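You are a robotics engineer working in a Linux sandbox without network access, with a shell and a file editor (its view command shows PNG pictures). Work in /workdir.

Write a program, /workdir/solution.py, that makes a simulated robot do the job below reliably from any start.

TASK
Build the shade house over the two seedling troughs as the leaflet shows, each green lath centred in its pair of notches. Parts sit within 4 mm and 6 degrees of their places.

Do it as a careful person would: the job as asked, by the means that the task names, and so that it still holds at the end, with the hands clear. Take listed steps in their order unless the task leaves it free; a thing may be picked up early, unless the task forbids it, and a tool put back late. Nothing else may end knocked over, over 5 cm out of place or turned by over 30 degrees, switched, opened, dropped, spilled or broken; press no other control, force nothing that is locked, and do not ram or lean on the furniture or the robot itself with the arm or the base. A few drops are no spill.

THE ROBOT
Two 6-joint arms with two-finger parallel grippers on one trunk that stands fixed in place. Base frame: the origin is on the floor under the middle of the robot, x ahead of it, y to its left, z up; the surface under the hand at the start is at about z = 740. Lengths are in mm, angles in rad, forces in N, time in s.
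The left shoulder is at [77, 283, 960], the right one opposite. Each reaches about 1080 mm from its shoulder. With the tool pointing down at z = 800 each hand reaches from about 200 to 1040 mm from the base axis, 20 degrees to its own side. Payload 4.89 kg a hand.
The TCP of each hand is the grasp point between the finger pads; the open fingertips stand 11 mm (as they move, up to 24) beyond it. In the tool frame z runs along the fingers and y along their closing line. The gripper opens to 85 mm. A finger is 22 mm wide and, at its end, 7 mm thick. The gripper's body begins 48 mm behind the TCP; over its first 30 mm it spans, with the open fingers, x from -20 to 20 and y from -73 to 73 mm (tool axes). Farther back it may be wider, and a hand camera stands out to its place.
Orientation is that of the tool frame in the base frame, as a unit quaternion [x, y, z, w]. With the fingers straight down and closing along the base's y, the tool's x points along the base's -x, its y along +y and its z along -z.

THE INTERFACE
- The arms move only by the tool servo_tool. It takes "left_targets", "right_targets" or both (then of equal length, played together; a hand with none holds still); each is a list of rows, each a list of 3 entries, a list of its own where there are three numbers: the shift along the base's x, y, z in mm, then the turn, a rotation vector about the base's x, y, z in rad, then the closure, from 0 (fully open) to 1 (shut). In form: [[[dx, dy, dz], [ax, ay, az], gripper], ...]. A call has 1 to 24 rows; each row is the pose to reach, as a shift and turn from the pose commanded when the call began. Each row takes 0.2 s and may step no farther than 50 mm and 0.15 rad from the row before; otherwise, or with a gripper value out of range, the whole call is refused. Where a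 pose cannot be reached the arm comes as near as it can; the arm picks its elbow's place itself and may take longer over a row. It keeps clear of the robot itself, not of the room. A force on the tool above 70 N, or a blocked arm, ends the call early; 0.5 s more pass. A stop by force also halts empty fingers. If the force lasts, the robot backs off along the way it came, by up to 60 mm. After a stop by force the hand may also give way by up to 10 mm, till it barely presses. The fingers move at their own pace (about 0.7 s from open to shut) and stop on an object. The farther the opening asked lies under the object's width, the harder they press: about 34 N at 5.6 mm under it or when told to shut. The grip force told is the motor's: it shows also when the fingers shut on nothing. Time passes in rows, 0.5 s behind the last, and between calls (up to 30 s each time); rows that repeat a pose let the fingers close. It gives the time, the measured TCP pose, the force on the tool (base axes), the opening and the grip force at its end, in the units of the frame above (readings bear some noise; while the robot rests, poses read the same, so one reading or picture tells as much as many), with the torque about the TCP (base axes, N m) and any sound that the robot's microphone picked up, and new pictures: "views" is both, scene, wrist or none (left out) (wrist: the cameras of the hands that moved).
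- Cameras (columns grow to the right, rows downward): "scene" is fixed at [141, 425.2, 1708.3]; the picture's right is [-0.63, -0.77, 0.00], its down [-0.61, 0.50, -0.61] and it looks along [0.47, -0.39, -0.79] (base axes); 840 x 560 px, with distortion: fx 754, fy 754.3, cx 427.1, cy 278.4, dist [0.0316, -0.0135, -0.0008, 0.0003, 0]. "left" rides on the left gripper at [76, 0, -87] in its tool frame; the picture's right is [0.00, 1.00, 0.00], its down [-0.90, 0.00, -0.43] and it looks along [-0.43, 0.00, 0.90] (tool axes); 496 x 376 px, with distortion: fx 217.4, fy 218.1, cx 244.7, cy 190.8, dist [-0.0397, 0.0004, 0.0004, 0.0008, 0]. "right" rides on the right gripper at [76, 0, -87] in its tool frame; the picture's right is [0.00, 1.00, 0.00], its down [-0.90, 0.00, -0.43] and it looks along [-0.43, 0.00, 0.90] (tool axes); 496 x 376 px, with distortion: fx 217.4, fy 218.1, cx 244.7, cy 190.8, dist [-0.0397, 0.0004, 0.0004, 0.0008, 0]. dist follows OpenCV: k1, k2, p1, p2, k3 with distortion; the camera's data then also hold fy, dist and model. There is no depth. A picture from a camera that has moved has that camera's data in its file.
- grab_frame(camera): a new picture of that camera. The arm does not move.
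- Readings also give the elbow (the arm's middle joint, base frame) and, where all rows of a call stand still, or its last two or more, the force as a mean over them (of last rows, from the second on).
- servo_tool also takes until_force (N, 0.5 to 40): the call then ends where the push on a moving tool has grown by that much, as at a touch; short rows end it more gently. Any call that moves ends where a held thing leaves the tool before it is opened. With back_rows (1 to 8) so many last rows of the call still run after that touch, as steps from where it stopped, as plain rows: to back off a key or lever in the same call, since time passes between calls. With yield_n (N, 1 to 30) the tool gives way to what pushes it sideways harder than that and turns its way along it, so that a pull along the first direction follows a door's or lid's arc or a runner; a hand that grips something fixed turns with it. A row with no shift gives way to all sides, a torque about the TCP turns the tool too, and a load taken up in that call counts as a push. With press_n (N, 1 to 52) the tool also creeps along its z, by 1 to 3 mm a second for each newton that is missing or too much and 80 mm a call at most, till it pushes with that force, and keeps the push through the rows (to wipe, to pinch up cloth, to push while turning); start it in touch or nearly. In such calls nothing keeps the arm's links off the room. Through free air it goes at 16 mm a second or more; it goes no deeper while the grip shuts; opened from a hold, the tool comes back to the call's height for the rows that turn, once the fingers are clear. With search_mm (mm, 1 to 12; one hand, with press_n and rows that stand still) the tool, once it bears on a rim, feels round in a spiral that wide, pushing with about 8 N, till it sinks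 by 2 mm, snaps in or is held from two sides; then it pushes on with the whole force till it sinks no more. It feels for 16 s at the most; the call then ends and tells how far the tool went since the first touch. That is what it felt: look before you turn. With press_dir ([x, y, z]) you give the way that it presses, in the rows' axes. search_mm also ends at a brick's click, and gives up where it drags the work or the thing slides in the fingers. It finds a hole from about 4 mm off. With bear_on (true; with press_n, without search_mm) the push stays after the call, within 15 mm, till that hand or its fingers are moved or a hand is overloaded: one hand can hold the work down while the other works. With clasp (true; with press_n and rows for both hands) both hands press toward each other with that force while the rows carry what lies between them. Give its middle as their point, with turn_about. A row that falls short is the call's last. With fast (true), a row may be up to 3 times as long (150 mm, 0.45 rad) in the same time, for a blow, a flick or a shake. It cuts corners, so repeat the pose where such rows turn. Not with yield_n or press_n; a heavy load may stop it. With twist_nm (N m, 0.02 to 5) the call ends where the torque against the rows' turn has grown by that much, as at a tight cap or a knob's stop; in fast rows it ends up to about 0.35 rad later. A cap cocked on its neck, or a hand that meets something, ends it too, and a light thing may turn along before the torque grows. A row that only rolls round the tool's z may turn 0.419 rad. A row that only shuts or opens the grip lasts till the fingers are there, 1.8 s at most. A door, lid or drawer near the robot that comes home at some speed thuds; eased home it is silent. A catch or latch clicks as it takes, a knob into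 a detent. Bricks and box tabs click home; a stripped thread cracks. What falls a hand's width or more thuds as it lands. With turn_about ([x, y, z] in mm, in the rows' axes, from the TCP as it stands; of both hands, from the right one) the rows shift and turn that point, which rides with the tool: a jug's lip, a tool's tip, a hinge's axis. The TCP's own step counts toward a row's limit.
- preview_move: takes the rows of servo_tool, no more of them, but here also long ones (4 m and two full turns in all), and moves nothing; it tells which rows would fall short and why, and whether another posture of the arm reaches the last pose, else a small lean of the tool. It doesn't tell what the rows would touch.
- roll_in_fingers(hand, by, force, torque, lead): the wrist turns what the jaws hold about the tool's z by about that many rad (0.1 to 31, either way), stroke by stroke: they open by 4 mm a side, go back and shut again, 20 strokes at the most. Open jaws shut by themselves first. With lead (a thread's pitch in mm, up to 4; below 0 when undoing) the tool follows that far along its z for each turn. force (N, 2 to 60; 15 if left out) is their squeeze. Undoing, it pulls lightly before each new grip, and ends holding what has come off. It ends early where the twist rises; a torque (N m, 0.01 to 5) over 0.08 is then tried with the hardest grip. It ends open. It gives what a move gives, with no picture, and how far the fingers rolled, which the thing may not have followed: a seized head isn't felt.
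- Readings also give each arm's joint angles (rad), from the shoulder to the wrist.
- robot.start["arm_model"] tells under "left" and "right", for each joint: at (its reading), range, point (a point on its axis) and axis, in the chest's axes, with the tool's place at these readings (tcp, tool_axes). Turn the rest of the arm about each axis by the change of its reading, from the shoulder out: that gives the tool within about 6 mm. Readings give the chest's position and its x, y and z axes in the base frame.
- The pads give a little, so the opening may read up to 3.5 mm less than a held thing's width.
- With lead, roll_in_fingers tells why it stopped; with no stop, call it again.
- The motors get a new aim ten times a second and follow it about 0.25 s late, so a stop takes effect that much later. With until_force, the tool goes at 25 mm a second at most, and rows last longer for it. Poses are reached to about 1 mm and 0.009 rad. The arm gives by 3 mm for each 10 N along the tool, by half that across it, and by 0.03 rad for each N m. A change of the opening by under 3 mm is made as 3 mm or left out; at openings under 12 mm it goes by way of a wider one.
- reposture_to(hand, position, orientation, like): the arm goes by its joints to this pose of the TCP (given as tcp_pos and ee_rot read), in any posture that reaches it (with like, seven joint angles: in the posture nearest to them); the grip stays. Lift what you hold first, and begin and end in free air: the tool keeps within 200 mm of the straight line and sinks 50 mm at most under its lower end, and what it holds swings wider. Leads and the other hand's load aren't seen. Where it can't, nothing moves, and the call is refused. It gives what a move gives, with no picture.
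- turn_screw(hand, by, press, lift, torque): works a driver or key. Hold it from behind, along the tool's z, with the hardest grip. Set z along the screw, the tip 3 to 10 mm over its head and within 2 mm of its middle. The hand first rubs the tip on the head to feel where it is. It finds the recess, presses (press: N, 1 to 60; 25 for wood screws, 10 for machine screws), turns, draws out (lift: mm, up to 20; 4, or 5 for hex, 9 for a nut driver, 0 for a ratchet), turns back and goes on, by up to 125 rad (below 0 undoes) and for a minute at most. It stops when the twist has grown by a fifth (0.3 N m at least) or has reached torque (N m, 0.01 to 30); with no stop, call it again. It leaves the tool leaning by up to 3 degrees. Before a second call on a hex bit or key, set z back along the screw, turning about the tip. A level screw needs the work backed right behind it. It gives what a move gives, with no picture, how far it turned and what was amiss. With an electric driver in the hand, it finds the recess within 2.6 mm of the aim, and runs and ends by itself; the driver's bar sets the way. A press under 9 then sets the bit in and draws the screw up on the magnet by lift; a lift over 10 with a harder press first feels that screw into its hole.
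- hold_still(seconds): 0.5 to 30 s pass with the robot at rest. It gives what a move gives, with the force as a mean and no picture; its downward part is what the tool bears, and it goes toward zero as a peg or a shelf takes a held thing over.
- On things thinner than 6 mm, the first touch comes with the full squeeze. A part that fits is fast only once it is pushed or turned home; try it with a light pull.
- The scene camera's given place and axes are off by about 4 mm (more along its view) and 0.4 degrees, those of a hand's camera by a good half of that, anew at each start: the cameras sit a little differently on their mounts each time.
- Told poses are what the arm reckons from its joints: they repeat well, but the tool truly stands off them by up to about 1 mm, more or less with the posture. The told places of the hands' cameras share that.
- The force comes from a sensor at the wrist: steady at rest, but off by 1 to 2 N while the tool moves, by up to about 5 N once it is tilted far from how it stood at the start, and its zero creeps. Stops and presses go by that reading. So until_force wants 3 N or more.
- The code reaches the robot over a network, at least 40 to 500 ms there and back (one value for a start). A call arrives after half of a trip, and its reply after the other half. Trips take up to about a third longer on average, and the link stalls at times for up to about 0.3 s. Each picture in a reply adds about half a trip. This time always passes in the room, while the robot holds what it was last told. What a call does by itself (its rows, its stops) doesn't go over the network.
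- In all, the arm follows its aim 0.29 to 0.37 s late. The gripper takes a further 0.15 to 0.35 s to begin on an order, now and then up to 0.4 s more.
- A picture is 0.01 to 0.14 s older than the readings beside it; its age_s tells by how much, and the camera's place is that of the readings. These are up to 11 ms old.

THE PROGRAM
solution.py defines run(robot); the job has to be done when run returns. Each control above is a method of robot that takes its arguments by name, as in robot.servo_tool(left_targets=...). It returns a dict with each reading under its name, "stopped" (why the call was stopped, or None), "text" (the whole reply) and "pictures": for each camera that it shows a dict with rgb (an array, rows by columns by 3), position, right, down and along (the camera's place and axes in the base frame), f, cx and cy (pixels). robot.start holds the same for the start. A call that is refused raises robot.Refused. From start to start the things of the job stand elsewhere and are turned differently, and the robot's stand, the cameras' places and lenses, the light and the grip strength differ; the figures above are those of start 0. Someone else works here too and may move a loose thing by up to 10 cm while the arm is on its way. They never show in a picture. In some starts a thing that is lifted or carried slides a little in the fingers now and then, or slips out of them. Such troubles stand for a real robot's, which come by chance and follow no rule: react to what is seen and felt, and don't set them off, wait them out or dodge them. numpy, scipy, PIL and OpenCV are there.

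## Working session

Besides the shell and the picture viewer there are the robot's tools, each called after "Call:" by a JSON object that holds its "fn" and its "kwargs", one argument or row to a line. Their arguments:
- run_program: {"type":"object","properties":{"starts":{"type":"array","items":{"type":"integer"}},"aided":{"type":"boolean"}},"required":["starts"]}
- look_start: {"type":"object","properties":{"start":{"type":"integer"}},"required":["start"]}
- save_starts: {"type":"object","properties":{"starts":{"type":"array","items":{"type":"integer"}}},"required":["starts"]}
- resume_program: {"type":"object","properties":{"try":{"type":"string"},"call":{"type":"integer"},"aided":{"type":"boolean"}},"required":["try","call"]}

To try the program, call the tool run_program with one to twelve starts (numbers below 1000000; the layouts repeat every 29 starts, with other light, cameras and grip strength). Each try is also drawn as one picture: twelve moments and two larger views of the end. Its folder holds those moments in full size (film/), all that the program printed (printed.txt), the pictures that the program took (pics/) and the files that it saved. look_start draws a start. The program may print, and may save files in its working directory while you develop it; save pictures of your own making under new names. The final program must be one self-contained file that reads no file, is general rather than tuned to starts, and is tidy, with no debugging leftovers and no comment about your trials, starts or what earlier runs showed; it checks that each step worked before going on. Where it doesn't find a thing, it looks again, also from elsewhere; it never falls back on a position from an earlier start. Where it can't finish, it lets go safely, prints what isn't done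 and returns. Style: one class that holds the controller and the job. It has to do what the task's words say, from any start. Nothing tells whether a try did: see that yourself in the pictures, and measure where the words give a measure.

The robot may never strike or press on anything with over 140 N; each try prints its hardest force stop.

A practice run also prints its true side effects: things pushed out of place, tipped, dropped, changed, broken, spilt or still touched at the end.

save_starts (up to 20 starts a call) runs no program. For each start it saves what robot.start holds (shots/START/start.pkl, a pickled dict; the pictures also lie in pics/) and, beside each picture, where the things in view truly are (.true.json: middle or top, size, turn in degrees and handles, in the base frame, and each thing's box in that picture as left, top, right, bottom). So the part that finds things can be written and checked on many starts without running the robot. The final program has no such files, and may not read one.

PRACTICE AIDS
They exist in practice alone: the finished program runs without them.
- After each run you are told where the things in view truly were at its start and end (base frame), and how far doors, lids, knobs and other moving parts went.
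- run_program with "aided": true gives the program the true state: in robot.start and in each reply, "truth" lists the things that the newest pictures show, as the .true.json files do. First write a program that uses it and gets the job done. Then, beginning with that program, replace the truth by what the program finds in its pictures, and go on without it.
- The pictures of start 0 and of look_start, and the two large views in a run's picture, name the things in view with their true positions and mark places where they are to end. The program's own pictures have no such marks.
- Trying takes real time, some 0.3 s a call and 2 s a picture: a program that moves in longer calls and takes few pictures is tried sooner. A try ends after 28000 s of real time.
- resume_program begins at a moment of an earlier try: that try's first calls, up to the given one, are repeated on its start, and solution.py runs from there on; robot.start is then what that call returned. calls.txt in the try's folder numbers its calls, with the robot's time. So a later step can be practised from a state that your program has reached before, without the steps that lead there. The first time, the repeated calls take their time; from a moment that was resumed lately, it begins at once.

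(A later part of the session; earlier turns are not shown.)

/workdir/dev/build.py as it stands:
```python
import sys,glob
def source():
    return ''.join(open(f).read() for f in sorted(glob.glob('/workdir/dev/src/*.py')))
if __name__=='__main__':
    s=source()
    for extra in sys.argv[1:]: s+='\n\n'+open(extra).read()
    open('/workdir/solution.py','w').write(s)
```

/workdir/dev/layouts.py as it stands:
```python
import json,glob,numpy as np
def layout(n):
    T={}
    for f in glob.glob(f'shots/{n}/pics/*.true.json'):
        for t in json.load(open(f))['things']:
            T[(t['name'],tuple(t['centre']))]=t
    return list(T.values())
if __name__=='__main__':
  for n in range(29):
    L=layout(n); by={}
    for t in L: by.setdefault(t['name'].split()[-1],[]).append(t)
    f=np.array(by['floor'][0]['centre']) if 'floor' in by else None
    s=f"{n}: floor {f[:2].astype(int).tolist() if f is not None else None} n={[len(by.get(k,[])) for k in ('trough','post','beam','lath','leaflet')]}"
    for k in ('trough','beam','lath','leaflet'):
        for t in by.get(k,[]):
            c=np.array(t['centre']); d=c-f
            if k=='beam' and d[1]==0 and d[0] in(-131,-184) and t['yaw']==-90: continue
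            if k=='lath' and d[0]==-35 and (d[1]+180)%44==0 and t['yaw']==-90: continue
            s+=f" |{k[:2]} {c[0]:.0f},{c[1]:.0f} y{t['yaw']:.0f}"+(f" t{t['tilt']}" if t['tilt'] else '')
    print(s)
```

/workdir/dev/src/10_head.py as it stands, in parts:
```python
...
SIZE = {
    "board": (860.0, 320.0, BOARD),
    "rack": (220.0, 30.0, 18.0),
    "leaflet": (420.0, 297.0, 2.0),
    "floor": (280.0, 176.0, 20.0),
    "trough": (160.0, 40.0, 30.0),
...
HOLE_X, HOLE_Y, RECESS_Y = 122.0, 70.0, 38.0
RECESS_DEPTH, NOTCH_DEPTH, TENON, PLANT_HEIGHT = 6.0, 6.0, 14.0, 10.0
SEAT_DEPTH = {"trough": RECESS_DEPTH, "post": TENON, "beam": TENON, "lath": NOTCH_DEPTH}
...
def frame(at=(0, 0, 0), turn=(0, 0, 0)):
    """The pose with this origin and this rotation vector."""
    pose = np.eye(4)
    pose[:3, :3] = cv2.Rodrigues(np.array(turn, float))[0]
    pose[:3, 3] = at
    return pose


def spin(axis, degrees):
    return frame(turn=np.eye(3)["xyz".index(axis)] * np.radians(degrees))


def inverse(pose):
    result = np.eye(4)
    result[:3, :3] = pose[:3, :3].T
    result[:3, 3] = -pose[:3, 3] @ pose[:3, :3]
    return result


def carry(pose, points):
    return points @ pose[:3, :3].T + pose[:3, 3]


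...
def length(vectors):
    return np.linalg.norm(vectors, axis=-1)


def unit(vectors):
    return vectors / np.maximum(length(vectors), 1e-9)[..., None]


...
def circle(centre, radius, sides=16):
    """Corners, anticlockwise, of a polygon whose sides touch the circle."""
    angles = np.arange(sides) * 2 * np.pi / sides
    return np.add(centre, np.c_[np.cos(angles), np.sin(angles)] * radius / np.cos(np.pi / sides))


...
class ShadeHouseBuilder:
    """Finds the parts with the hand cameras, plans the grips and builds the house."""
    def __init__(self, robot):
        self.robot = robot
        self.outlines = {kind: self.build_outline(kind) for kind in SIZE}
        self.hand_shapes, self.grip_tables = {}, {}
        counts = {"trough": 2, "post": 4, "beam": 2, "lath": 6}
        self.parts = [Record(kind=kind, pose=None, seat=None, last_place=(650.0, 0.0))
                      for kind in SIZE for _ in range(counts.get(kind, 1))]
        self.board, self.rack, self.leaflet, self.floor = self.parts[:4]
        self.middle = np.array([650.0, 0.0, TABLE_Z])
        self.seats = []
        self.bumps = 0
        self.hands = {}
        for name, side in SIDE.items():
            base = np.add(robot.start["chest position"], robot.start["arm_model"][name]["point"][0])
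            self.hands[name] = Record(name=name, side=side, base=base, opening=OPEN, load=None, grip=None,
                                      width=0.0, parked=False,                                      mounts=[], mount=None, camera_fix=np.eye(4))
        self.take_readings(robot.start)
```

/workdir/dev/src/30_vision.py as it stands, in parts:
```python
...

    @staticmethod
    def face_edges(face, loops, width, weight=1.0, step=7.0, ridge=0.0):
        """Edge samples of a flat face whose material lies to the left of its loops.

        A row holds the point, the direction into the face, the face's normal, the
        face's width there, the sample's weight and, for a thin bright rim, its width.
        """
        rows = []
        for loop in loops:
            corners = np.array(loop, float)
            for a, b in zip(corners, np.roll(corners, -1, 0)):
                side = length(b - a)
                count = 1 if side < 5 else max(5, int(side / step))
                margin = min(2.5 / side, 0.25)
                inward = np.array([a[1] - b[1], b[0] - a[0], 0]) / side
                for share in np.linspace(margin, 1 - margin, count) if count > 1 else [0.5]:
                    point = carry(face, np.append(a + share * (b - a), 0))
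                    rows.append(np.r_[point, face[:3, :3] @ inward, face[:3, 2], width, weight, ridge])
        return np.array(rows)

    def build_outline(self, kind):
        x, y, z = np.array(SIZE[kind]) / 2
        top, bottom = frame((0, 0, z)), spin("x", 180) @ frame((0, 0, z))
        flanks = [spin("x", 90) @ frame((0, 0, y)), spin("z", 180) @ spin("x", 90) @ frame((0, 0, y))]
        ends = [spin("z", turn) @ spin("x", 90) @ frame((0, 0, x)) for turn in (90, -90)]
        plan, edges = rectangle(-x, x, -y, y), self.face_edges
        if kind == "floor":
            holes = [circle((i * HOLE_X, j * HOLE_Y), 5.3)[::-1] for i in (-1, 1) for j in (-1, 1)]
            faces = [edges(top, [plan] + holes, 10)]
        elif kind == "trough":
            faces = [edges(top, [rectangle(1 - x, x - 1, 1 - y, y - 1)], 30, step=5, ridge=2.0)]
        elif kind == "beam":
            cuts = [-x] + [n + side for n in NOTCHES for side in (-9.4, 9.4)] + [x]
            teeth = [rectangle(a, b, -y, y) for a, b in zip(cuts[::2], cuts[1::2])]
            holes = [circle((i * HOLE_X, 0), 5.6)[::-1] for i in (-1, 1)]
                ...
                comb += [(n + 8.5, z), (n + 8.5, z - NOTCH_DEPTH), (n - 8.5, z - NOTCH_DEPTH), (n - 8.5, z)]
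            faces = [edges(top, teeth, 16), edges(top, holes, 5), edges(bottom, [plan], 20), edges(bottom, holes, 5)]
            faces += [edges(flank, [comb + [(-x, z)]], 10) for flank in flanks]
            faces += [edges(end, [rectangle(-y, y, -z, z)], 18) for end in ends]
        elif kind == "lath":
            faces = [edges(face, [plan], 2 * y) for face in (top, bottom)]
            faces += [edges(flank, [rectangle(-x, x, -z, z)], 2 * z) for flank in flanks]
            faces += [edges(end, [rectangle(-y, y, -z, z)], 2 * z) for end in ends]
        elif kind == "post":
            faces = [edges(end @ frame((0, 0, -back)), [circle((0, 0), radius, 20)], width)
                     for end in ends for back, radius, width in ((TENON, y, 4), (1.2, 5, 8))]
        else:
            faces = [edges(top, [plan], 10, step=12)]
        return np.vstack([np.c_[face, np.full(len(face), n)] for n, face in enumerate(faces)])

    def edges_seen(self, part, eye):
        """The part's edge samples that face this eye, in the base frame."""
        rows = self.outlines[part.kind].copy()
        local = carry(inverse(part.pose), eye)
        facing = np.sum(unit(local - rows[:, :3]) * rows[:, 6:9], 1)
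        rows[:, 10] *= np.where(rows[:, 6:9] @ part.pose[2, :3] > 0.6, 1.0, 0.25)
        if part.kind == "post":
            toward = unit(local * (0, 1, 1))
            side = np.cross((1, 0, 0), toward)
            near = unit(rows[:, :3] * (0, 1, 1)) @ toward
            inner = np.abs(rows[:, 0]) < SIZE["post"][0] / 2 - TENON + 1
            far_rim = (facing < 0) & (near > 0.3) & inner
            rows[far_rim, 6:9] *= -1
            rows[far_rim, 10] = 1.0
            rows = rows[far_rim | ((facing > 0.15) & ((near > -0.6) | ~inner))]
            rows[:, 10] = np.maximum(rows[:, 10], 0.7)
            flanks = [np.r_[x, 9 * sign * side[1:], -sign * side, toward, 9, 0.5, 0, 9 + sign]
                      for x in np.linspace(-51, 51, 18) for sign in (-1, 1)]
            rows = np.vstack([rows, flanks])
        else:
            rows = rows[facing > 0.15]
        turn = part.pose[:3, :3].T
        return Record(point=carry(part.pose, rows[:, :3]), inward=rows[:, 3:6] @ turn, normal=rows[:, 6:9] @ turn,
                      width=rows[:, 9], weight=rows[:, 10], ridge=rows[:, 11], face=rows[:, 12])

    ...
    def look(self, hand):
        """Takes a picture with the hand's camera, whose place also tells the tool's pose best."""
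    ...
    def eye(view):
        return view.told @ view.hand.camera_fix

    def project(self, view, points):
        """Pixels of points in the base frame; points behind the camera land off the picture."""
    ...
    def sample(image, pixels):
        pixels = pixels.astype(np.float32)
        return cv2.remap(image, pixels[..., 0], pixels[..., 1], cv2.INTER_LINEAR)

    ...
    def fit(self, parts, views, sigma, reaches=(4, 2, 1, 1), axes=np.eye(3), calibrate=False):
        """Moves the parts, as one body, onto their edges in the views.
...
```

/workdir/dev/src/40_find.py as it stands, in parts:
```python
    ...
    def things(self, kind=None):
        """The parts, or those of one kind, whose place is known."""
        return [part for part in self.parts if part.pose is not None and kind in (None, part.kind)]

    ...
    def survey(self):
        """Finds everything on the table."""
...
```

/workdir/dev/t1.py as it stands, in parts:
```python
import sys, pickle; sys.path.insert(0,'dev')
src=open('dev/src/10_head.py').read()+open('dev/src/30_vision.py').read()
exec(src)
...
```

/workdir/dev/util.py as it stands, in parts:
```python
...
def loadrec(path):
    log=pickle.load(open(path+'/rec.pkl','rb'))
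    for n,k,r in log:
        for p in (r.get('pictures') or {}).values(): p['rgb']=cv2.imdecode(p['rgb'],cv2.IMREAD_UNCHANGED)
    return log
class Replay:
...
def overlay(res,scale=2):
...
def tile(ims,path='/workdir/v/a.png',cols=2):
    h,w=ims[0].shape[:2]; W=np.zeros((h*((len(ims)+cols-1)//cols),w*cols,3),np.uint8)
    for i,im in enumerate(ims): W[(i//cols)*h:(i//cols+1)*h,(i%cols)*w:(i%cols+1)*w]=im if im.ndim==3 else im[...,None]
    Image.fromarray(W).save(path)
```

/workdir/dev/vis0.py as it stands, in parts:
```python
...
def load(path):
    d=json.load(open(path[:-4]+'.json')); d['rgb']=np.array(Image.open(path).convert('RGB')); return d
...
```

View /workdir/v/a.png

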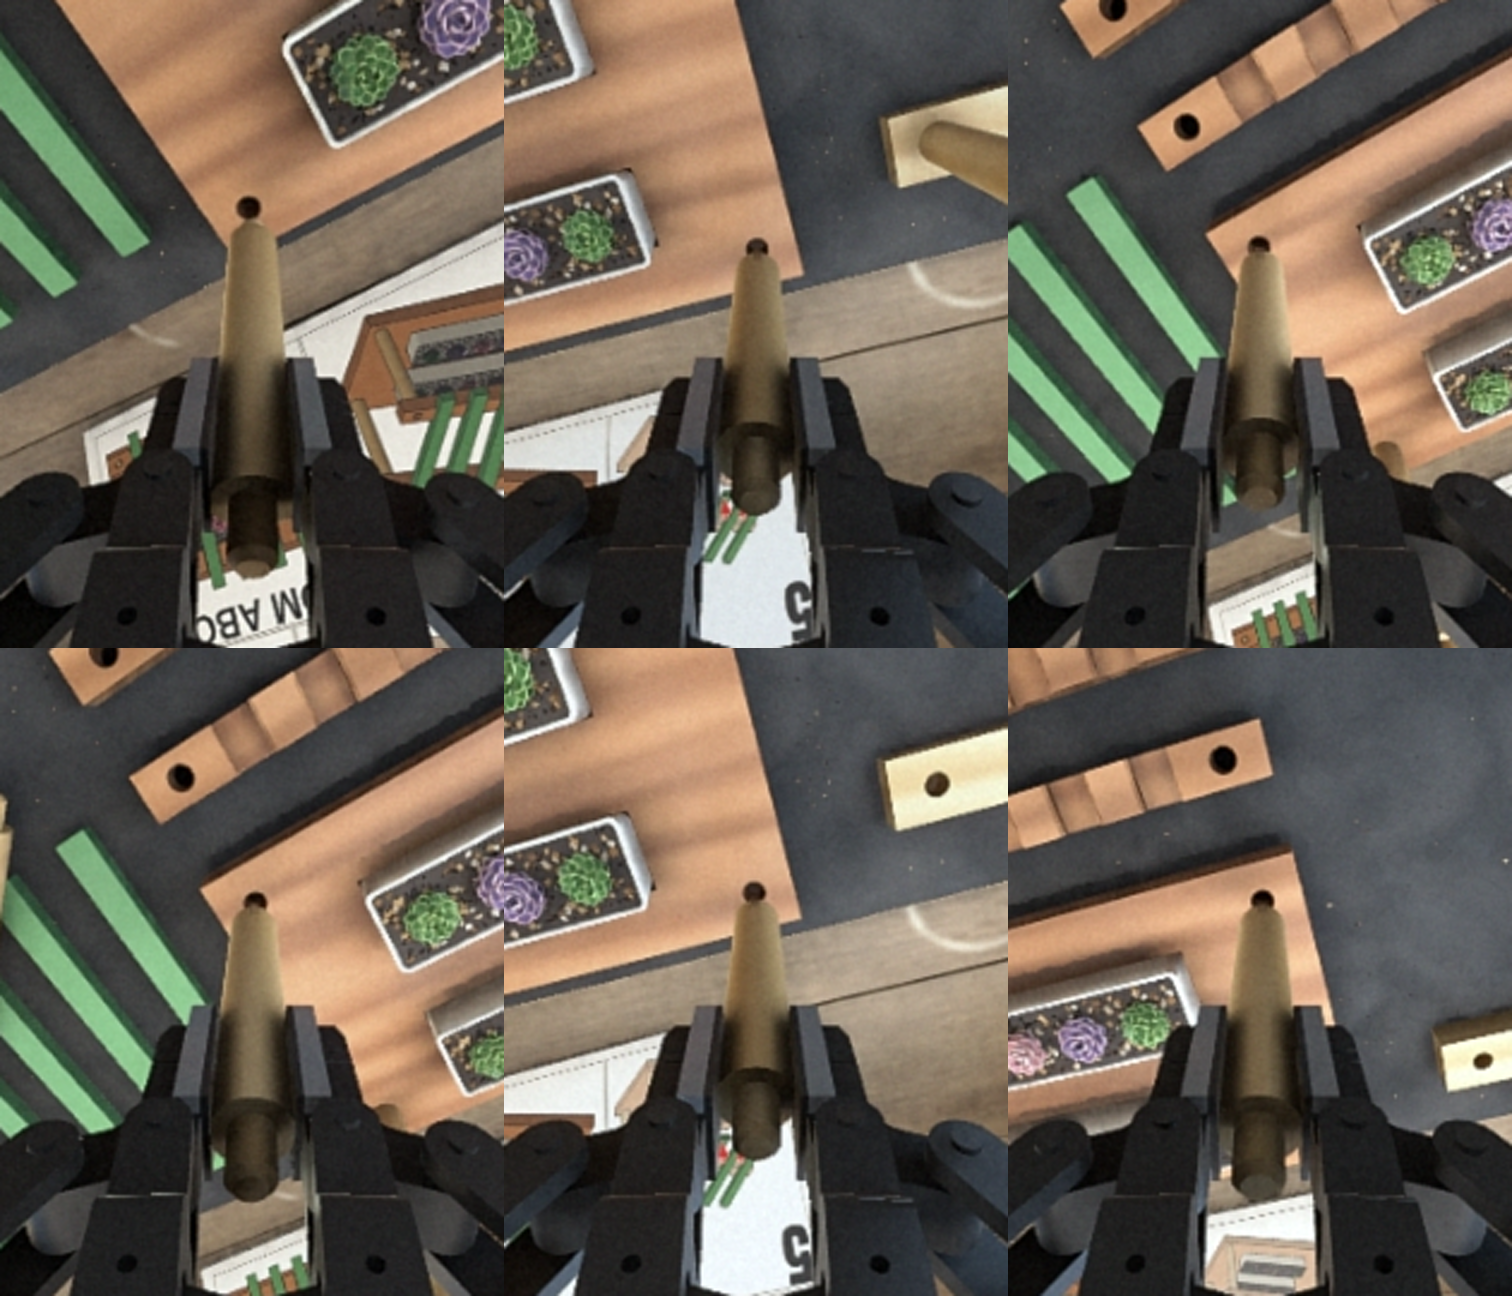

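```bash
cd /workdir && cat > dev/t8.py <<'E'
from util import *
for run in ('runs/008_start0','runs/008_start3'):
  log=loadrec(run)
  last=None
  for i,(n,k,r) in enumerate(log):
    if n=='servo_tool': last=r
    if n!='grab_frame': continue
    h=k['camera']; g=last[h+'_finger_gap']
    if last[h+'_gripper_force']<10: continue
    T=frame(last[h+'_tcp_pos'],Rotation.from_quat(last[h+'_ee_rot']).as_rotvec())
    tr=r['truth']; 
    if isinstance(tr,dict): tr=tr.get('things',tr)
    t=min(tr,key=lambda t:length(np.array(t['centre'])-T[:3,3]))
    print(i,h[0],t['name'].split()[-1],g,last[h+'_gripper_force'],carry(inverse(T),np.array(t['centre'],float)).round(1),t.get('tilt'),round(np.degrees(np.arccos(-T[2,2])),1))
print(t)
E
python dev/t8.py
```

```text
78 l trough 39.7 33.9 [-0.1 -0.4 11.5] 0 0.2
98 l trough 40.0 33.2 [-0.4 -0.6 10.6] 5 0.4
118 l post 18.0 33.5 [ 5.4  0.1 43.1] 0 10.1
121 l post 18.0 34.4 [ 4.9  0.  43.1] 6 4.8
124 l post 18.0 33.2 [ 4.8 -0.3 43.4] 2 12.4
131 l post 18.0 33.6 [ 5.4  0.7 43.1] 9 1.4
134 l post 18.0 34.1 [ 5.8  0.2 43.5] 7 17.6
137 l post 18.0 34.0 [ 5.8  0.2 43.2] 3 14.1
144 l post 18.0 34.6 [ 5.6  0.5 43.5] 9 3.1
147 l post 18.0 34.3 [ 5.2  0.8 43.2] 1 12.8
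168 l post 18.0 34.0 [-0.6  0.  53.8] 0 0.3
187 l post 18.0 33.2 [-0.3  0.1 54. ] 1 0.5
190 l post 18.0 33.7 [-0.6  0.5 54. ] 5 5.6
196 l post 18.0 34.4 [-0.3 -0.  54.2] 6 5.6
202 l post 18.0 34.3 [ 0.6 -0.3 54.5] 6 5.4
208 l post 18.0 33.7 [ 0.7 -0.3 54. ] 7 5.5
214 l post 18.0 34.1 [ 1.1  0.6 54.6] 10 7.4
217 l post 18.0 33.5 [ 0.9  0.7 54.4] 7 4.9
220 l post 18.0 34.2 [ 1.9  0.4 54.1] 1 3.6
227 l post 18.0 34.7 [ 1.5  0.6 54.4] 5 2.5
288 l post 17.7 33.7 [-0.6  0.2 44.2] 0 0.4
319 r post 17.7 33.7 [17.6  0.1 34.3] 180 40.1
325 r post 17.7 33.6 [17.6 -0.5 34.3] 180 40.5
331 r post 17.7 33.1 [17.1  0.1 34.1] 180 40.9
337 r post 17.7 33.8 [17.7  0.5 33.9] 180 41.0
343 r post 17.7 34.1 [17.6 -0.2 34.2] 179 40.5
349 r post 17.7 34.0 [17.3 -0.  34.3] 179 40.5
384 l post 18.0 34.0 [-0.5  0.5 54.2] 0 0.1
402 l post 18.0 34.1 [ 0.2  0.3 44.8] 180 0.4
421 l beam 22.0 33.8 [-56.6  -0.3  17.8] 0 0.1
440 l beam 22.0 33.9 [-56.1   0.4  18.2] 0 0.2
462 r lath 15.9 33.0 [-15.9   0.3  21. ] 0 0.2
468 r lath 15.9 33.5 [-15.3  -0.3  21.4] 2 0.2
471 r lath 15.9 33.8 [-16.1  -0.5  20.6] 1 2.4
477 r lath 15.9 33.9 [-16.   -0.   20.6] 1 1.9
483 r lath 15.9 33.9 [-15.2  -0.5  20.8] 3 1.8
486 r lath 15.9 34.2 [-16.    0.2  21.3] 1 4.0
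492 r lath 15.9 34.5 [-15.5   0.1  21.6] 2 4.4
495 r lath 15.9 34.0 [-15.4   0.4  21.3] 1 6.2
514 r lath 15.9 34.1 [-15.6   0.4  20.2] 0 0.3
533 r lath 15.9 33.7 [-16.8  -0.1  19.7] 0 0.4
552 r lath 15.9 34.1 [-15.2   0.2  20.1] 0 0.3
572 r lath 15.9 33.9 [-15.6  -0.1  20.2] 0 0.4
578 r lath 15.9 33.3 [-16.3  -0.1  19.7] 0 1.2
584 r lath 15.9 33.7 [-15.6  -0.3  19.8] 1 1.6
590 r lath 15.9 33.9 [-15.6  -0.6  20. ] 1 1.4
596 r lath 15.9 33.7 [-16.3   0.4  19.6] 2 1.0
602 r lath 15.9 33.5 [-15.9   0.2  18.8] 1 0.2
621 r lath 15.9 34.1 [-14.1   0.3  19.4] 0 10.3
647 r lath 15.9 33.8 [37.2  0.  23.1] 1 0.4
650 r lath 15.9 33.7 [37.6  0.3 22.5] 2 1.3
653 r lath 15.9 33.3 [37.4  0.1 22.5] 2 1.3
77 l trough 39.6 21.1 [-0.2 -0.3 10.9] 0 0.1
80 l trough 39.6 21.6 [-0.  -0.5 10.8] 3 2.8
{'name': 'seedling trough', 'centre': [618.0, -1.0, 804.0], 'size': [160.0, 40.0, 40.0], 'yaw': -90.0, 'tilt': 3, 'foot_top_z': [783.0, 825.0]}
```

```bash
cd /workdir && cat > dev/t9.py <<'E'
from util import *
log=loadrec('runs/008_start0')
rp=Replay(log); b=ShadeHouseBuilder(rp); b.note=lambda *a:None
b.survey()
print([ (p.kind,p.pose[:3,3].round(1)) for p in b.things('beam')])
pickle.dump({h:(b.hands[h].camera_fix,b.hands[h].mount) for h in b.hands},open('/tmp/fix0.pkl','wb'))
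fl=b.floor.pose
# rectified view of the beam top
ims=[]
for i,x,z in ((413,496,770),(432,549,770),(427,750,900),(446,610,900)):
    rp.i=i-1; assert log[i][0]=='grab_frame'
    v=b.look(b.hands[log[i][1]['camera']])
    Y,X=np.meshgrid(np.arange(-150,150,0.2),np.arange(-16,16,0.2))
    P=np.stack([X+x,Y-2,0*X+z],-1)
    im=b.sample(v.image,b.project(v,P)).astype(np.uint8).copy()
    for s in (-91.67,-55,-18.33,18.33,55,91.67):
        for d in (-8.5,8.5):
            u=int((s+d+150)/0.2); im[:25,u]=(0,255,255)
    ims.append(im)
tile(ims,cols=1)
E
python dev/t9.py
```

```text
[('beam', array([549.2,  -1.9, 761. ])), ('beam', array([496.4,  -1.8, 760.9]))]
```

View /workdir/v/a.png

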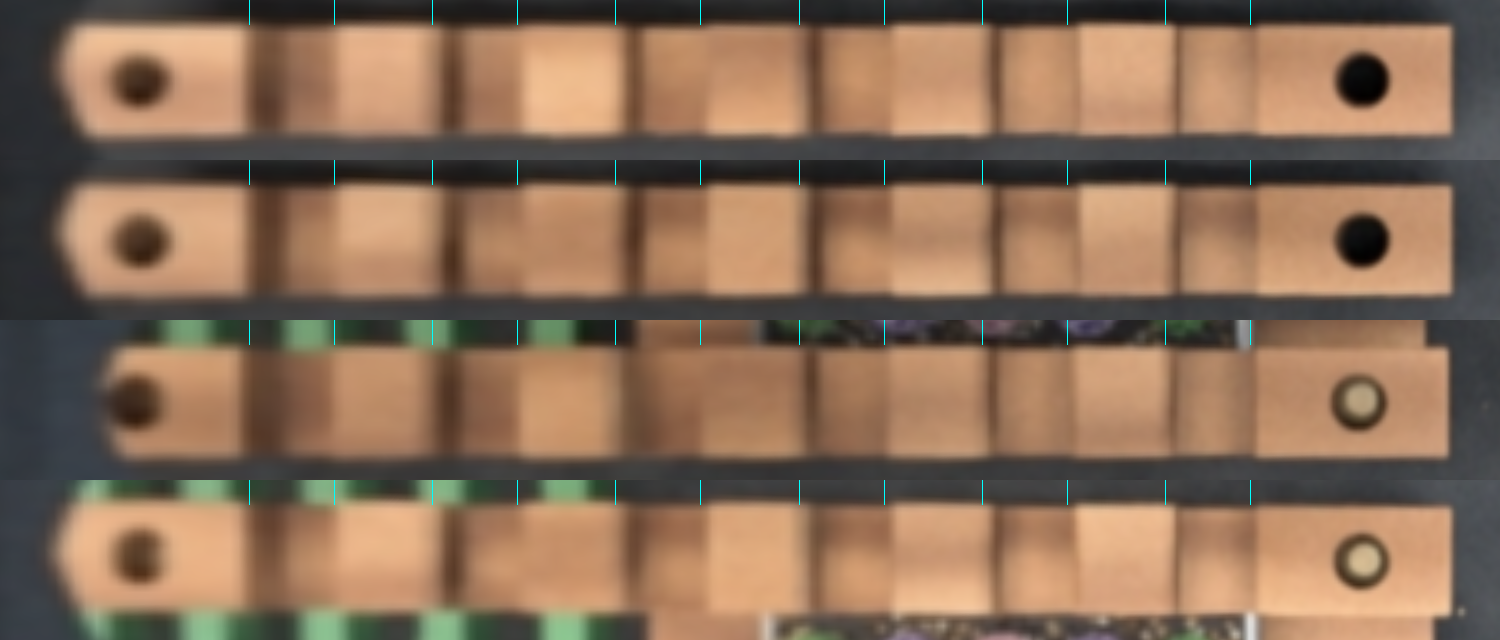

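```bash
cd /workdir && sed -i 's/^NOTCHES = .*/NOTCHES = (np.arange(6) - 2.5) * 220 \/ 6/' dev/src/10_head.py && cat > dev/t10.py <<'E'
from util import *
log=loadrec('runs/008_start0')
rp=Replay(log); b=ShadeHouseBuilder(rp); b.note=lambda *a:None
for h,(f,m) in pickle.load(open('/tmp/fix0.pkl','rb')).items(): b.hands[h].camera_fix=f; b.hands[h].mounts=[m]*20
ims=[]
for i,close,c in ((118,113,(725,268,825)),(168,163,(725,328,825)),(187,183,(725,208,825)),(288,284,(725,388,825))):
    while log[close][2]['left_gripper_force']<10: close+=1
    while log[close-1][2]['left_gripper_force']>10: close-=1
    r=log[close][2]; T=frame(r['left_tcp_pos'],Rotation.from_quat(r['left_ee_rot']).as_rotvec())
    G=inverse(T)@frame(c)@spin('y',-90); G[1,3]=0; print(close,G[:3,3])
    rp.i=i-1; v=b.look(b.hands['left'])
    p=Record(kind='post',pose=v.hand.tool@G)
    im=cv2.resize(log[i][2]['pictures']['left']['rgb'][120:310,210:280],None,fx=5,fy=5,interpolation=cv2.INTER_CUBIC)
    im=(255*(im/255.)**0.6).astype(np.uint8)
    for x,rad in ((69,4),(68,5),(55,5),(55,9),(-55,9),(-68,5),(-69,4)):
        a=np.linspace(0,2*np.pi,24); P=carry(p.pose,np.c_[0*a+x,rad*np.cos(a),rad*np.sin(a)])
        for q in (b.project(v,P)-(210,120)+0.5)*5-0.5: cv2.circle(im,(int(round(q[0])),int(round(q[1]))),1,(0,255,255),-1)
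    ims.append(im)
tile(ims,cols=4)
E
python dev/t10.py
```

```text
111 [ 4.83  0.   43.23]
161 [-0.81  0.   53.6 ]
181 [-0.41  0.   54.5 ]
282 [-0.22  0.   44.1 ]
```

View /workdir/v/a.png

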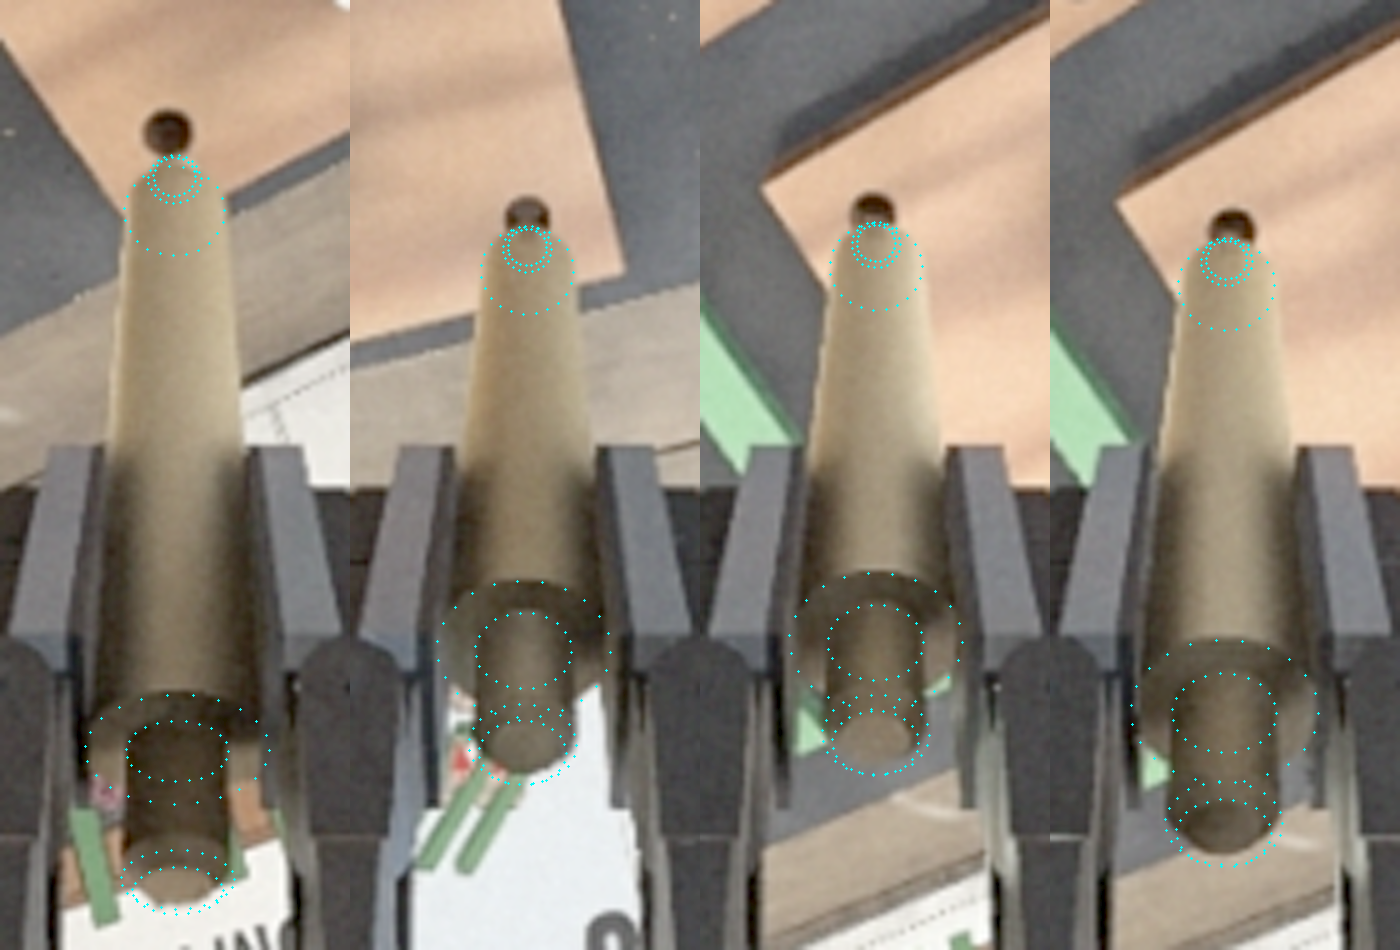

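```bash
cd /workdir && python - <<'E'
import re
p='dev/src/30_vision.py'; s=open(p).read()
old=s[s.index('        elif kind == "post":\n            faces = [edges(end @'):s.index('        else:\n            faces = [edges(top, [plan], 10, step=12)]')]
s=s.replace(old,'')
old=s[s.index('    def edges_seen(self, part, eye):'):s.index('        turn = part.pose[:3, :3].T')]
new='''    @staticmethod
    def post_outline(eye):
        """Edge samples of a post as they show from this eye, in the post's frame."""
        tip, radius = np.array(SIZE["post"][:2]) / 2
        shoulder, axis, toward = tip - TENON, np.array([1.0, 0, 0]), unit(eye * (0, 1, 1))
        side, rows = np.cross(axis, toward), []
        flanks = [(x, radius) for x in np.linspace(4 - shoulder, shoulder - 4, 14)]
        flanks += [(end * (shoulder + x), TENON_RADIUS) for end in (-1, 1) for x in (4, 7, 10)]
        for (x, r), out in itertools.product(flanks, (side, -side)):
            rows.append(np.r_[x * axis + r * out, -out, toward, r, 0.6, 0, len(rows)])
        for end in (-1, 1):
            blunt = abs(eye[0] - end * tip) > length(eye[1:])
            point = (tip - CHAMFER, TENON_RADIUS, 45) if blunt else (tip, TENON_RADIUS - CHAMFER, 60)
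            facing = end * eye[0] > tip
            for (x, r, step), near in (((shoulder, radius, 15), True), ((shoulder, radius, 15), False), (point, not facing)):
                for angle in np.radians(np.arange(-60, 61, min(step, 20))):
                    out = (np.cos(angle) * toward + np.sin(angle) * side) * (1 if near else -1)
                    directions = (-end * axis, out, 10) if near else (-out, end * axis, 5)
                    rows.append(np.r_[end * x * axis + r * out, *directions, 1, 0, len(rows)])
        rows = np.array(rows)
        ray = rows[:, None, :3] + unit(eye - rows[:, :3])[:, None] * np.arange(1, 50, 1.5)[:, None]
        thickness = np.where(np.abs(ray[..., 0]) < shoulder, radius, TENON_RADIUS) * (np.abs(ray[..., 0]) < tip - 1)
        return rows[np.all(length(ray[..., 1:]) > 0.85 * thickness, 1)]

    def edges_seen(self, part, eye):
        """The part's edge samples that face this eye, in the base frame."""
        local = carry(inverse(part.pose), eye)
        if part.kind == "post":
            rows = self.post_outline(local)
        else:
            rows = self.outlines[part.kind]
            rows = rows[np.sum(unit(local - rows[:, :3]) * rows[:, 6:9], 1) > 0.15]
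            rows[:, 10] *= np.where(rows[:, 6:9] @ part.pose[2, :3] > 0.6, 1.0, 0.25)
'''
s=s.replace(old,new)
open(p,'w').write(s)
p='dev/src/10_head.py'; s=open(p).read()
s=s.replace('RECESS_DEPTH, NOTCH_DEPTH, TENON, PLANT_HEIGHT = 6.0, 6.0, 14.0, 10.0','RECESS_DEPTH, NOTCH_DEPTH, PLANT_HEIGHT = 6.0, 6.0, 10.0\nTENON, TENON_RADIUS, CHAMFER = 14.0, 5.0, 2.0')
s=s.replace('width=0.0, parked=False,                                      mounts','width=0.0, parked=False, mounts')
open(p,'w').write(s)
E
cat > dev/t11.py <<'E'
from util import *
log=loadrec('runs/008_start0')
rp=Replay(log); b=ShadeHouseBuilder(rp); b.note=lambda *a:None
for h,(f,m) in pickle.load(open('/tmp/fix0.pkl','rb')).items(): b.hands[h].camera_fix=f; b.hands[h].mounts=[m]*20
ims=[]
for ii,close,c in (((118,121,124),111,(725,268,825)),((168,),161,(725,328,825)),((187,190),181,(725,208,825)),((288,),282,(725,388,825))):
  r=log[close][2]; T=frame(r['left_tcp_pos'],Rotation.from_quat(r['left_ee_rot']).as_rotvec())
  G=inverse(T)@frame(c)@spin('y',-90); G[1,3]=0
  for i in ii:
    rp.i=i-1; v=b.look(b.hands['left']); tool=v.hand.tool
    p=Record(kind='post',pose=tool@G); t0=time.time()
    f=b.fit([p],[v],(0.7,0.3,0.7,0.2,0.4,0.2),(1.5,1,1),tool[:3,:3])
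    tip=lambda P:carry(inverse(tool)@P,np.array([[-69,0,0],[69,0,0.]]))
    print(i,round(f.share,2),round(f.count,1),round(f.visible),(tip(p.pose)-tip(tool@G)).ravel().round(1),round(time.time()-t0,3))
    ims.append(overlay(f,5)[0][600:1550,1100:1350])
tile(ims[:6],cols=6)
E
python dev/t11.py
```

```text
118 0.79 30.1 38 [ 0.2  0.   0.1  0.4 -0.   0. ] 0.012
121 0.69 27.0 38 [ 0.1  0.   0.2  0.3 -0.1  0.2] 0.01
124 0.78 29.6 38 [ 0.3  0.1  0.1  0.3 -0.1  0.1] 0.009
168 0.76 26.1 35 [0.2 0.1 0.  0.2 0.1 0. ] 0.01
187 0.79 27.3 35 [ 0.7 -0.1  0.1  0.2 -0.1  0.1] 0.009
190 0.87 29.3 35 [ 0.   0.   0.2  0.1 -0.1  0.2] 0.01
288 0.8 28.4 36 [ 0.5 -0.   0.1  0.3 -0.1  0.1] 0.01
```

View /workdir/v/a.png

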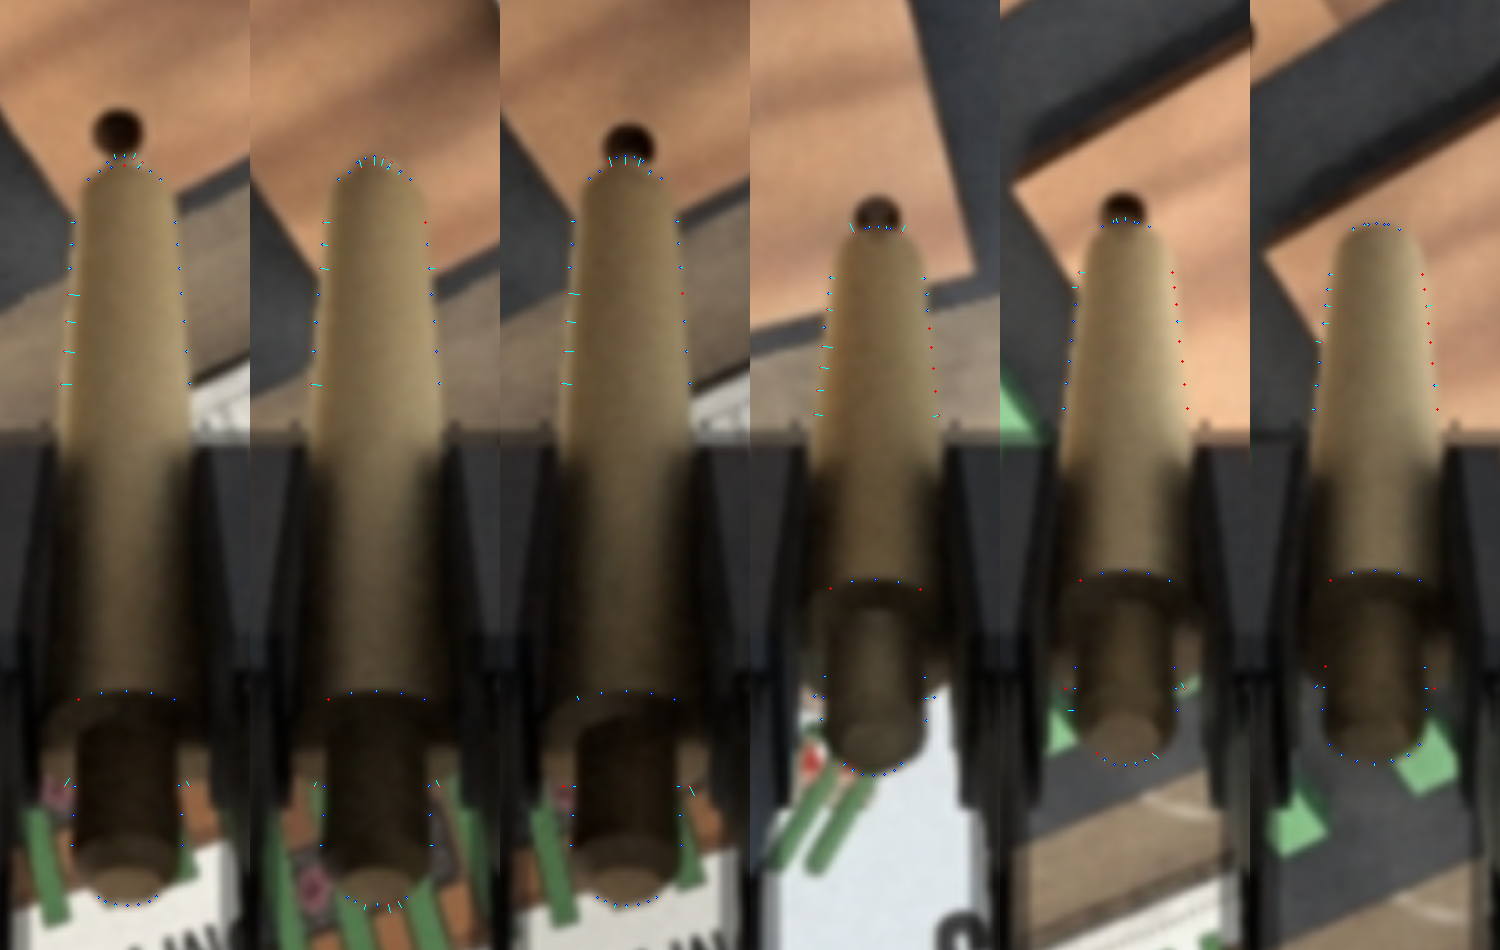

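```bash
cd /workdir && cat > dev/t12.py <<'E'
from util import *
log=loadrec('runs/008_start0')
ims=[]
for i in (309,108,158,178,153,174):
    n,k,r=log[i]; assert n=='grab_frame',(i,n)
    im=r['pictures'][k['camera']]['rgb']
    ims.append(cv2.resize((255*(im[40:330,130:360]/255.)**0.7).astype(np.uint8),None,fx=2.2,fy=2.2,interpolation=cv2.INTER_CUBIC))
tile(ims,cols=3)
E
python dev/t12.py
```

```text
(no output)
```

View /workdir/v/a.png

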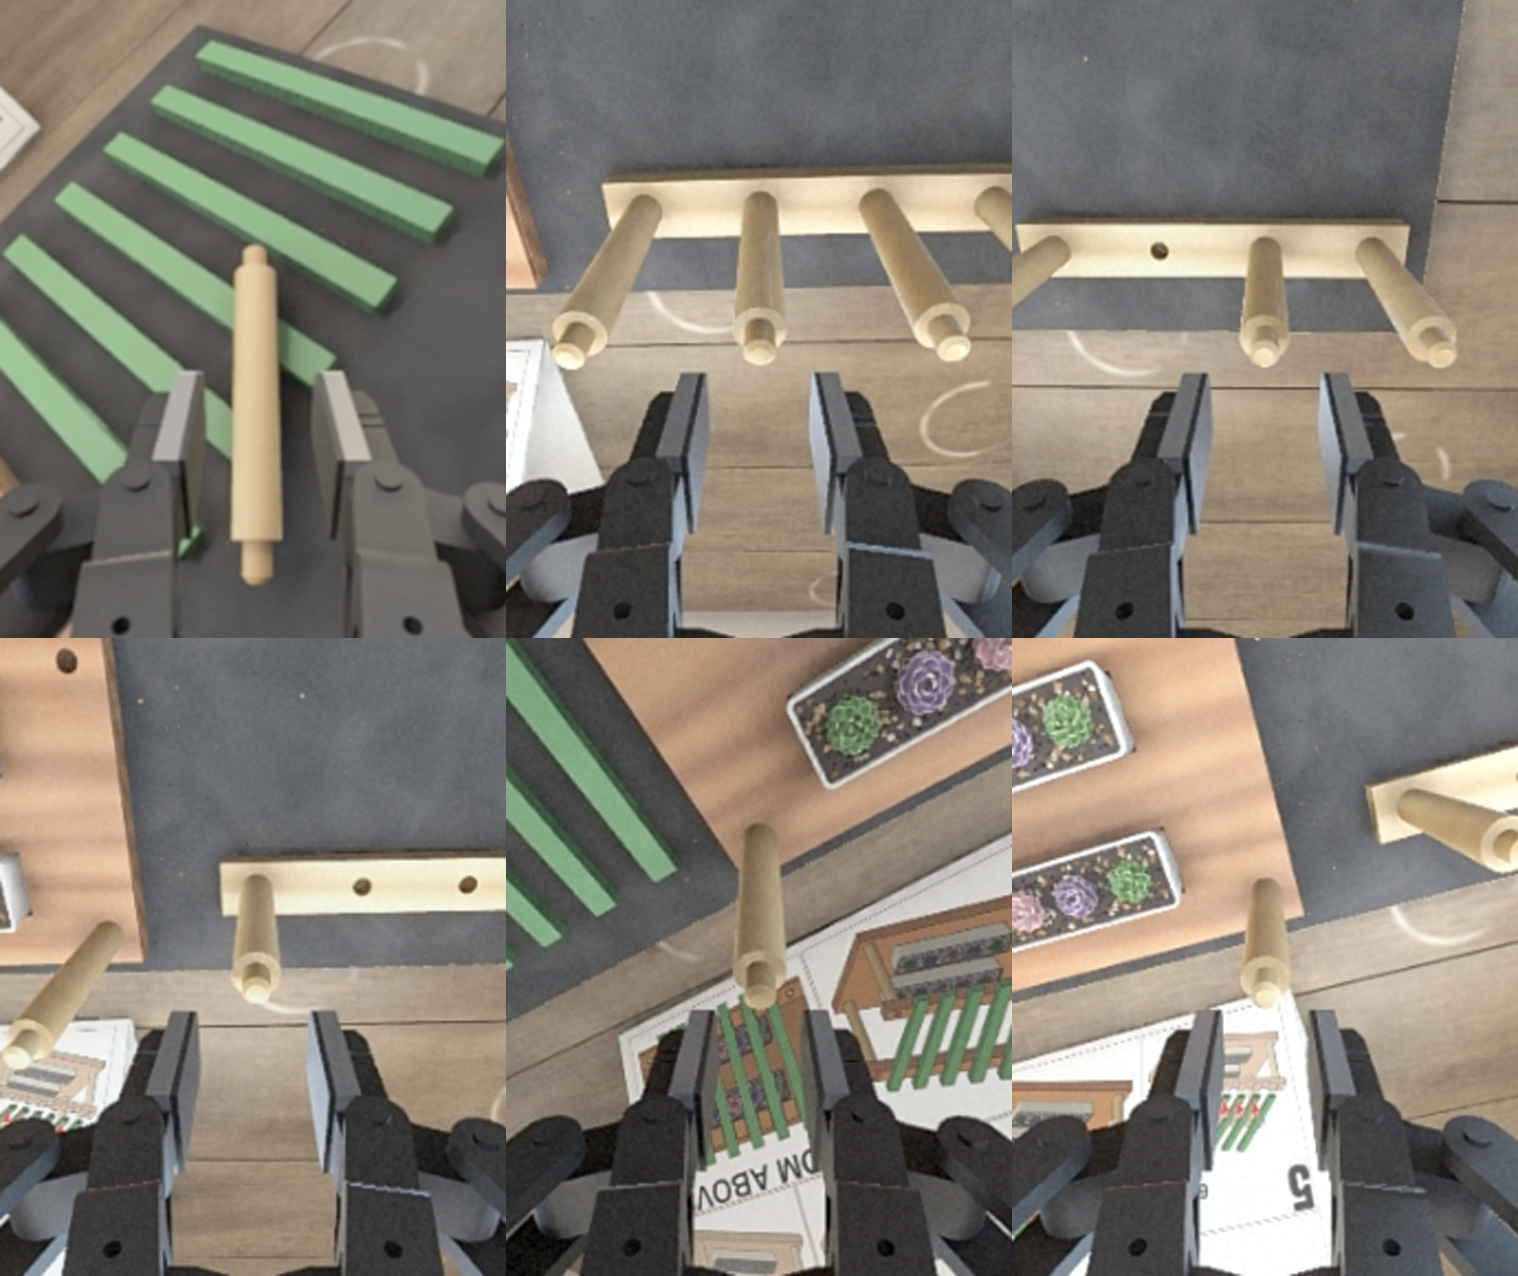

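```bash
cd /workdir && cat > dev/t13.py <<'E'
from util import *
log=loadrec('runs/008_start0')
rp=Replay(log); b=ShadeHouseBuilder(rp); b.note=lambda *a:None
for h,(f,m) in pickle.load(open('/tmp/fix0.pkl','rb')).items(): b.hands[h].camera_fix=f; b.hands[h].mounts=[m]*20
cases=[]
def tool_of(r,h): return frame(r[h+'_tcp_pos'],Rotation.from_quat(r[h+'_ee_rot']).as_rotvec())
P=lambda c:frame(c)@spin('y',-90)
for kind,h,ii,pose in (('post','left',(118,121,124),P((725,268,825))),('post','left',(168,),P((725,328,825))),('post','left',(187,190),P((725,208,825))),('post','left',(288,),P((725,388,825))),
    ('post','left',(384,),P((750,120,827))),('post','left',(402,),P((610,120,827))),
    ('beam','left',(421,),frame((496,-2,761))@spin('z',90)),('beam','left',(440,),frame((549,-2,761))@spin('z',90)),
    ('lath','right',(462,),frame((645.4,-269.9,757.5))),('lath','right',(514,),frame((645.4,-313.9,757.5))),('lath','right',(533,),frame((645.4,-226,757.5))),('lath','right',(572,),frame((645.4,-401.9,757.5))),('lath','right',(621,),frame((645.4,-181.9,757.5)))):
    close=ii[0]-1
    while log[close-1][0]!='servo_tool' or log[close-1][2][h+'_gripper_force']>10: close-=1
    G=inverse(tool_of(log[close][2],h))@pose; G[1,3]=0
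    for i in ii:
        rp.i=i-1; v=b.look(b.hands[h]); cases.append((kind,i,v,v.hand.tool,G))
def score(f): return f.count-0.6*(f.visible-f.count)
def measure(kind,v,tool,G):
    p=Record(kind=kind,pose=tool@G); ax=tool[:3,:3]
    f=b.fit([p],[v],(0.8,0.4,0.8,0.3,0.5,0.3),(1.5,1,1),ax); kept=(score(f),f.share,p.pose)
    tr=[]
    for shift in range(-15,16,5):
      for pitch in range(-12,13,4):
        p.pose=tool@frame((0,0,15))@spin('y',pitch)@frame((0,0,-15))@G@frame((shift,0,0))
        f=b.fit([p],[v],(3,0.5,3,0.3,2.5,0.5),(3,2,1,1),ax); tr.append((score(f),f.share,p.pose))
    return kept,max(tr,key=lambda t:t[0])
if __name__=='__main__':
  rng=np.random.default_rng(0)
  for kind,i,v,tool,G in cases:
    e=SIZE[kind][0]/2*np.array([[-1,0,0],[1,0,0]])
    err=lambda pose:(carry(pose,e)-carry(tool@G,e))@tool[:3,:3][:,[0,2]]
    s=f"{kind} {i}"
    for d,pitch in ((0,0),(3,0),(0,3),(-6,-5)):
        G2=frame((0,0,15))@spin('y',pitch)@frame((0,0,-15))@G@frame((d,0,0))
        k,m=measure(kind,v,tool,G2)
        s+=f" | kept {k[0]:.0f} ({k[1]:.2f}) e{np.abs(err(k[2])).max():.1f} best {m[0]:.0f} e{np.abs(err(m[2])).max():.1f}"
    print(s,flush=True)
E
time python dev/t13.py
```

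```text
post 118 | kept 25 (0.79) e0.4 best 26 e0.9 | kept 16 (0.60) e3.6 best 26 e0.6 | kept 11 (0.50) e5.3 best 26 e0.8 | kept -1 (0.32) e8.0 best 25 e0.7
post 121 | kept 20 (0.69) e0.3 best 20 e1.1 | kept 18 (0.62) e3.1 best 20 e0.3 | kept -3 (0.28) e5.2 best 19 e0.9 | kept -3 (0.28) e7.7 best 21 e1.8
post 124 | kept 24 (0.78) e0.3 best 26 e6.6 | kept 13 (0.56) e3.0 best 25 e6.5 | kept 20 (0.65) e6.0 best 25 e6.6 | kept 3 (0.36) e7.9 best 26 e6.8
post 168 | kept 22 (0.78) e0.2 best 22 e0.7 | kept 4 (0.42) e2.8 best 22 e0.2 | kept 21 (0.74) e6.4 best 22 e0.3 | kept 0 (0.37) e10.2 best 22 e0.2
post 187 | kept 22 (0.78) e0.7 best 21 e6.3 | kept 6 (0.46) e3.4 best 21 e6.2 | kept 21 (0.76) e6.3 best 21 e6.3 | kept -2 (0.34) e10.0 best 21 e6.2
post 190 | kept 25 (0.85) e0.3 best 27 e0.6 | kept 10 (0.53) e2.9 best 26 e0.9 | kept 15 (0.65) e6.5 best 27 e0.6 | kept -2 (0.33) e10.0 best 27 e0.8
post 288 | kept 25 (0.84) e0.6 best 27 e6.2 | kept 9 (0.50) e2.9 best 27 e0.9 | kept 25 (0.79) e5.9 best 27 e6.2 | kept -4 (0.25) e8.9 best 27 e6.2
post 384 | kept 29 (0.90) e0.4 best 29 e0.8 | kept 7 (0.46) e3.2 best 29 e1.0 | kept 24 (0.79) e6.9 best 29 e0.8 | kept -2 (0.32) e10.2 best 29 e0.9
post 402 | kept 16 (0.64) e0.4 best 20 e1.7 | kept 13 (0.56) e2.9 best 18 e0.8 | kept 11 (0.58) e6.0 best 19 e1.8 | kept 2 (0.35) e9.1 best 18 e2.5
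beam 421 | kept 55 (0.81) e1.3 best 55 e1.3 | kept 21 (0.54) e2.4 best 54 e3.0 | kept 20 (0.54) e10.1 best 54 e2.8 | kept -15 (0.24) e18.1 best 54 e3.1
beam 440 | kept 60 (0.85) e0.8 best 64 e1.5 | kept 20 (0.53) e2.7 best 66 e2.0 | kept 38 (0.69) e6.8 best 61 e2.1 | kept -16 (0.22) e17.9 best 63 e1.6
lath 462 | kept 34 (0.95) e0.5 best 38 e7.0 | kept 29 (0.87) e3.0 best 38 e7.0 | kept 28 (0.82) e6.1 best 39 e3.5 | kept 15 (0.62) e9.4 best 38 e6.1
lath 514 | kept 34 (0.95) e0.2 best 34 e3.4 | kept 21 (0.73) e3.0 best 33 e0.5 | kept 28 (0.82) e5.9 best 34 e2.8 | kept 11 (0.57) e9.7 best 34 e2.8
lath 533 | kept 32 (0.92) e0.4 best 37 e3.4 | kept 28 (0.84) e3.0 best 39 e8.3 | kept 29 (0.85) e5.9 best 38 e7.3 | kept 13 (0.63) e9.8 best 37 e4.9
lath 572 | kept 31 (0.89) e0.3 best 34 e4.9 | kept 24 (0.80) e3.0 best 34 e4.5 | kept 31 (0.87) e5.7 best 36 e3.8 | kept 10 (0.56) e9.4 best 36 e3.7
lath 621 | kept 35 (1.00) e0.3 best 35 e0.3 | kept 26 (0.85) e3.0 best 35 e0.3 | kept 24 (0.78) e5.9 best 35 e0.4 | kept 12 (0.58) e8.5 best 35 e0.5
real	0m27.766s
user	0m28.244s
sys	0m0.220s
```

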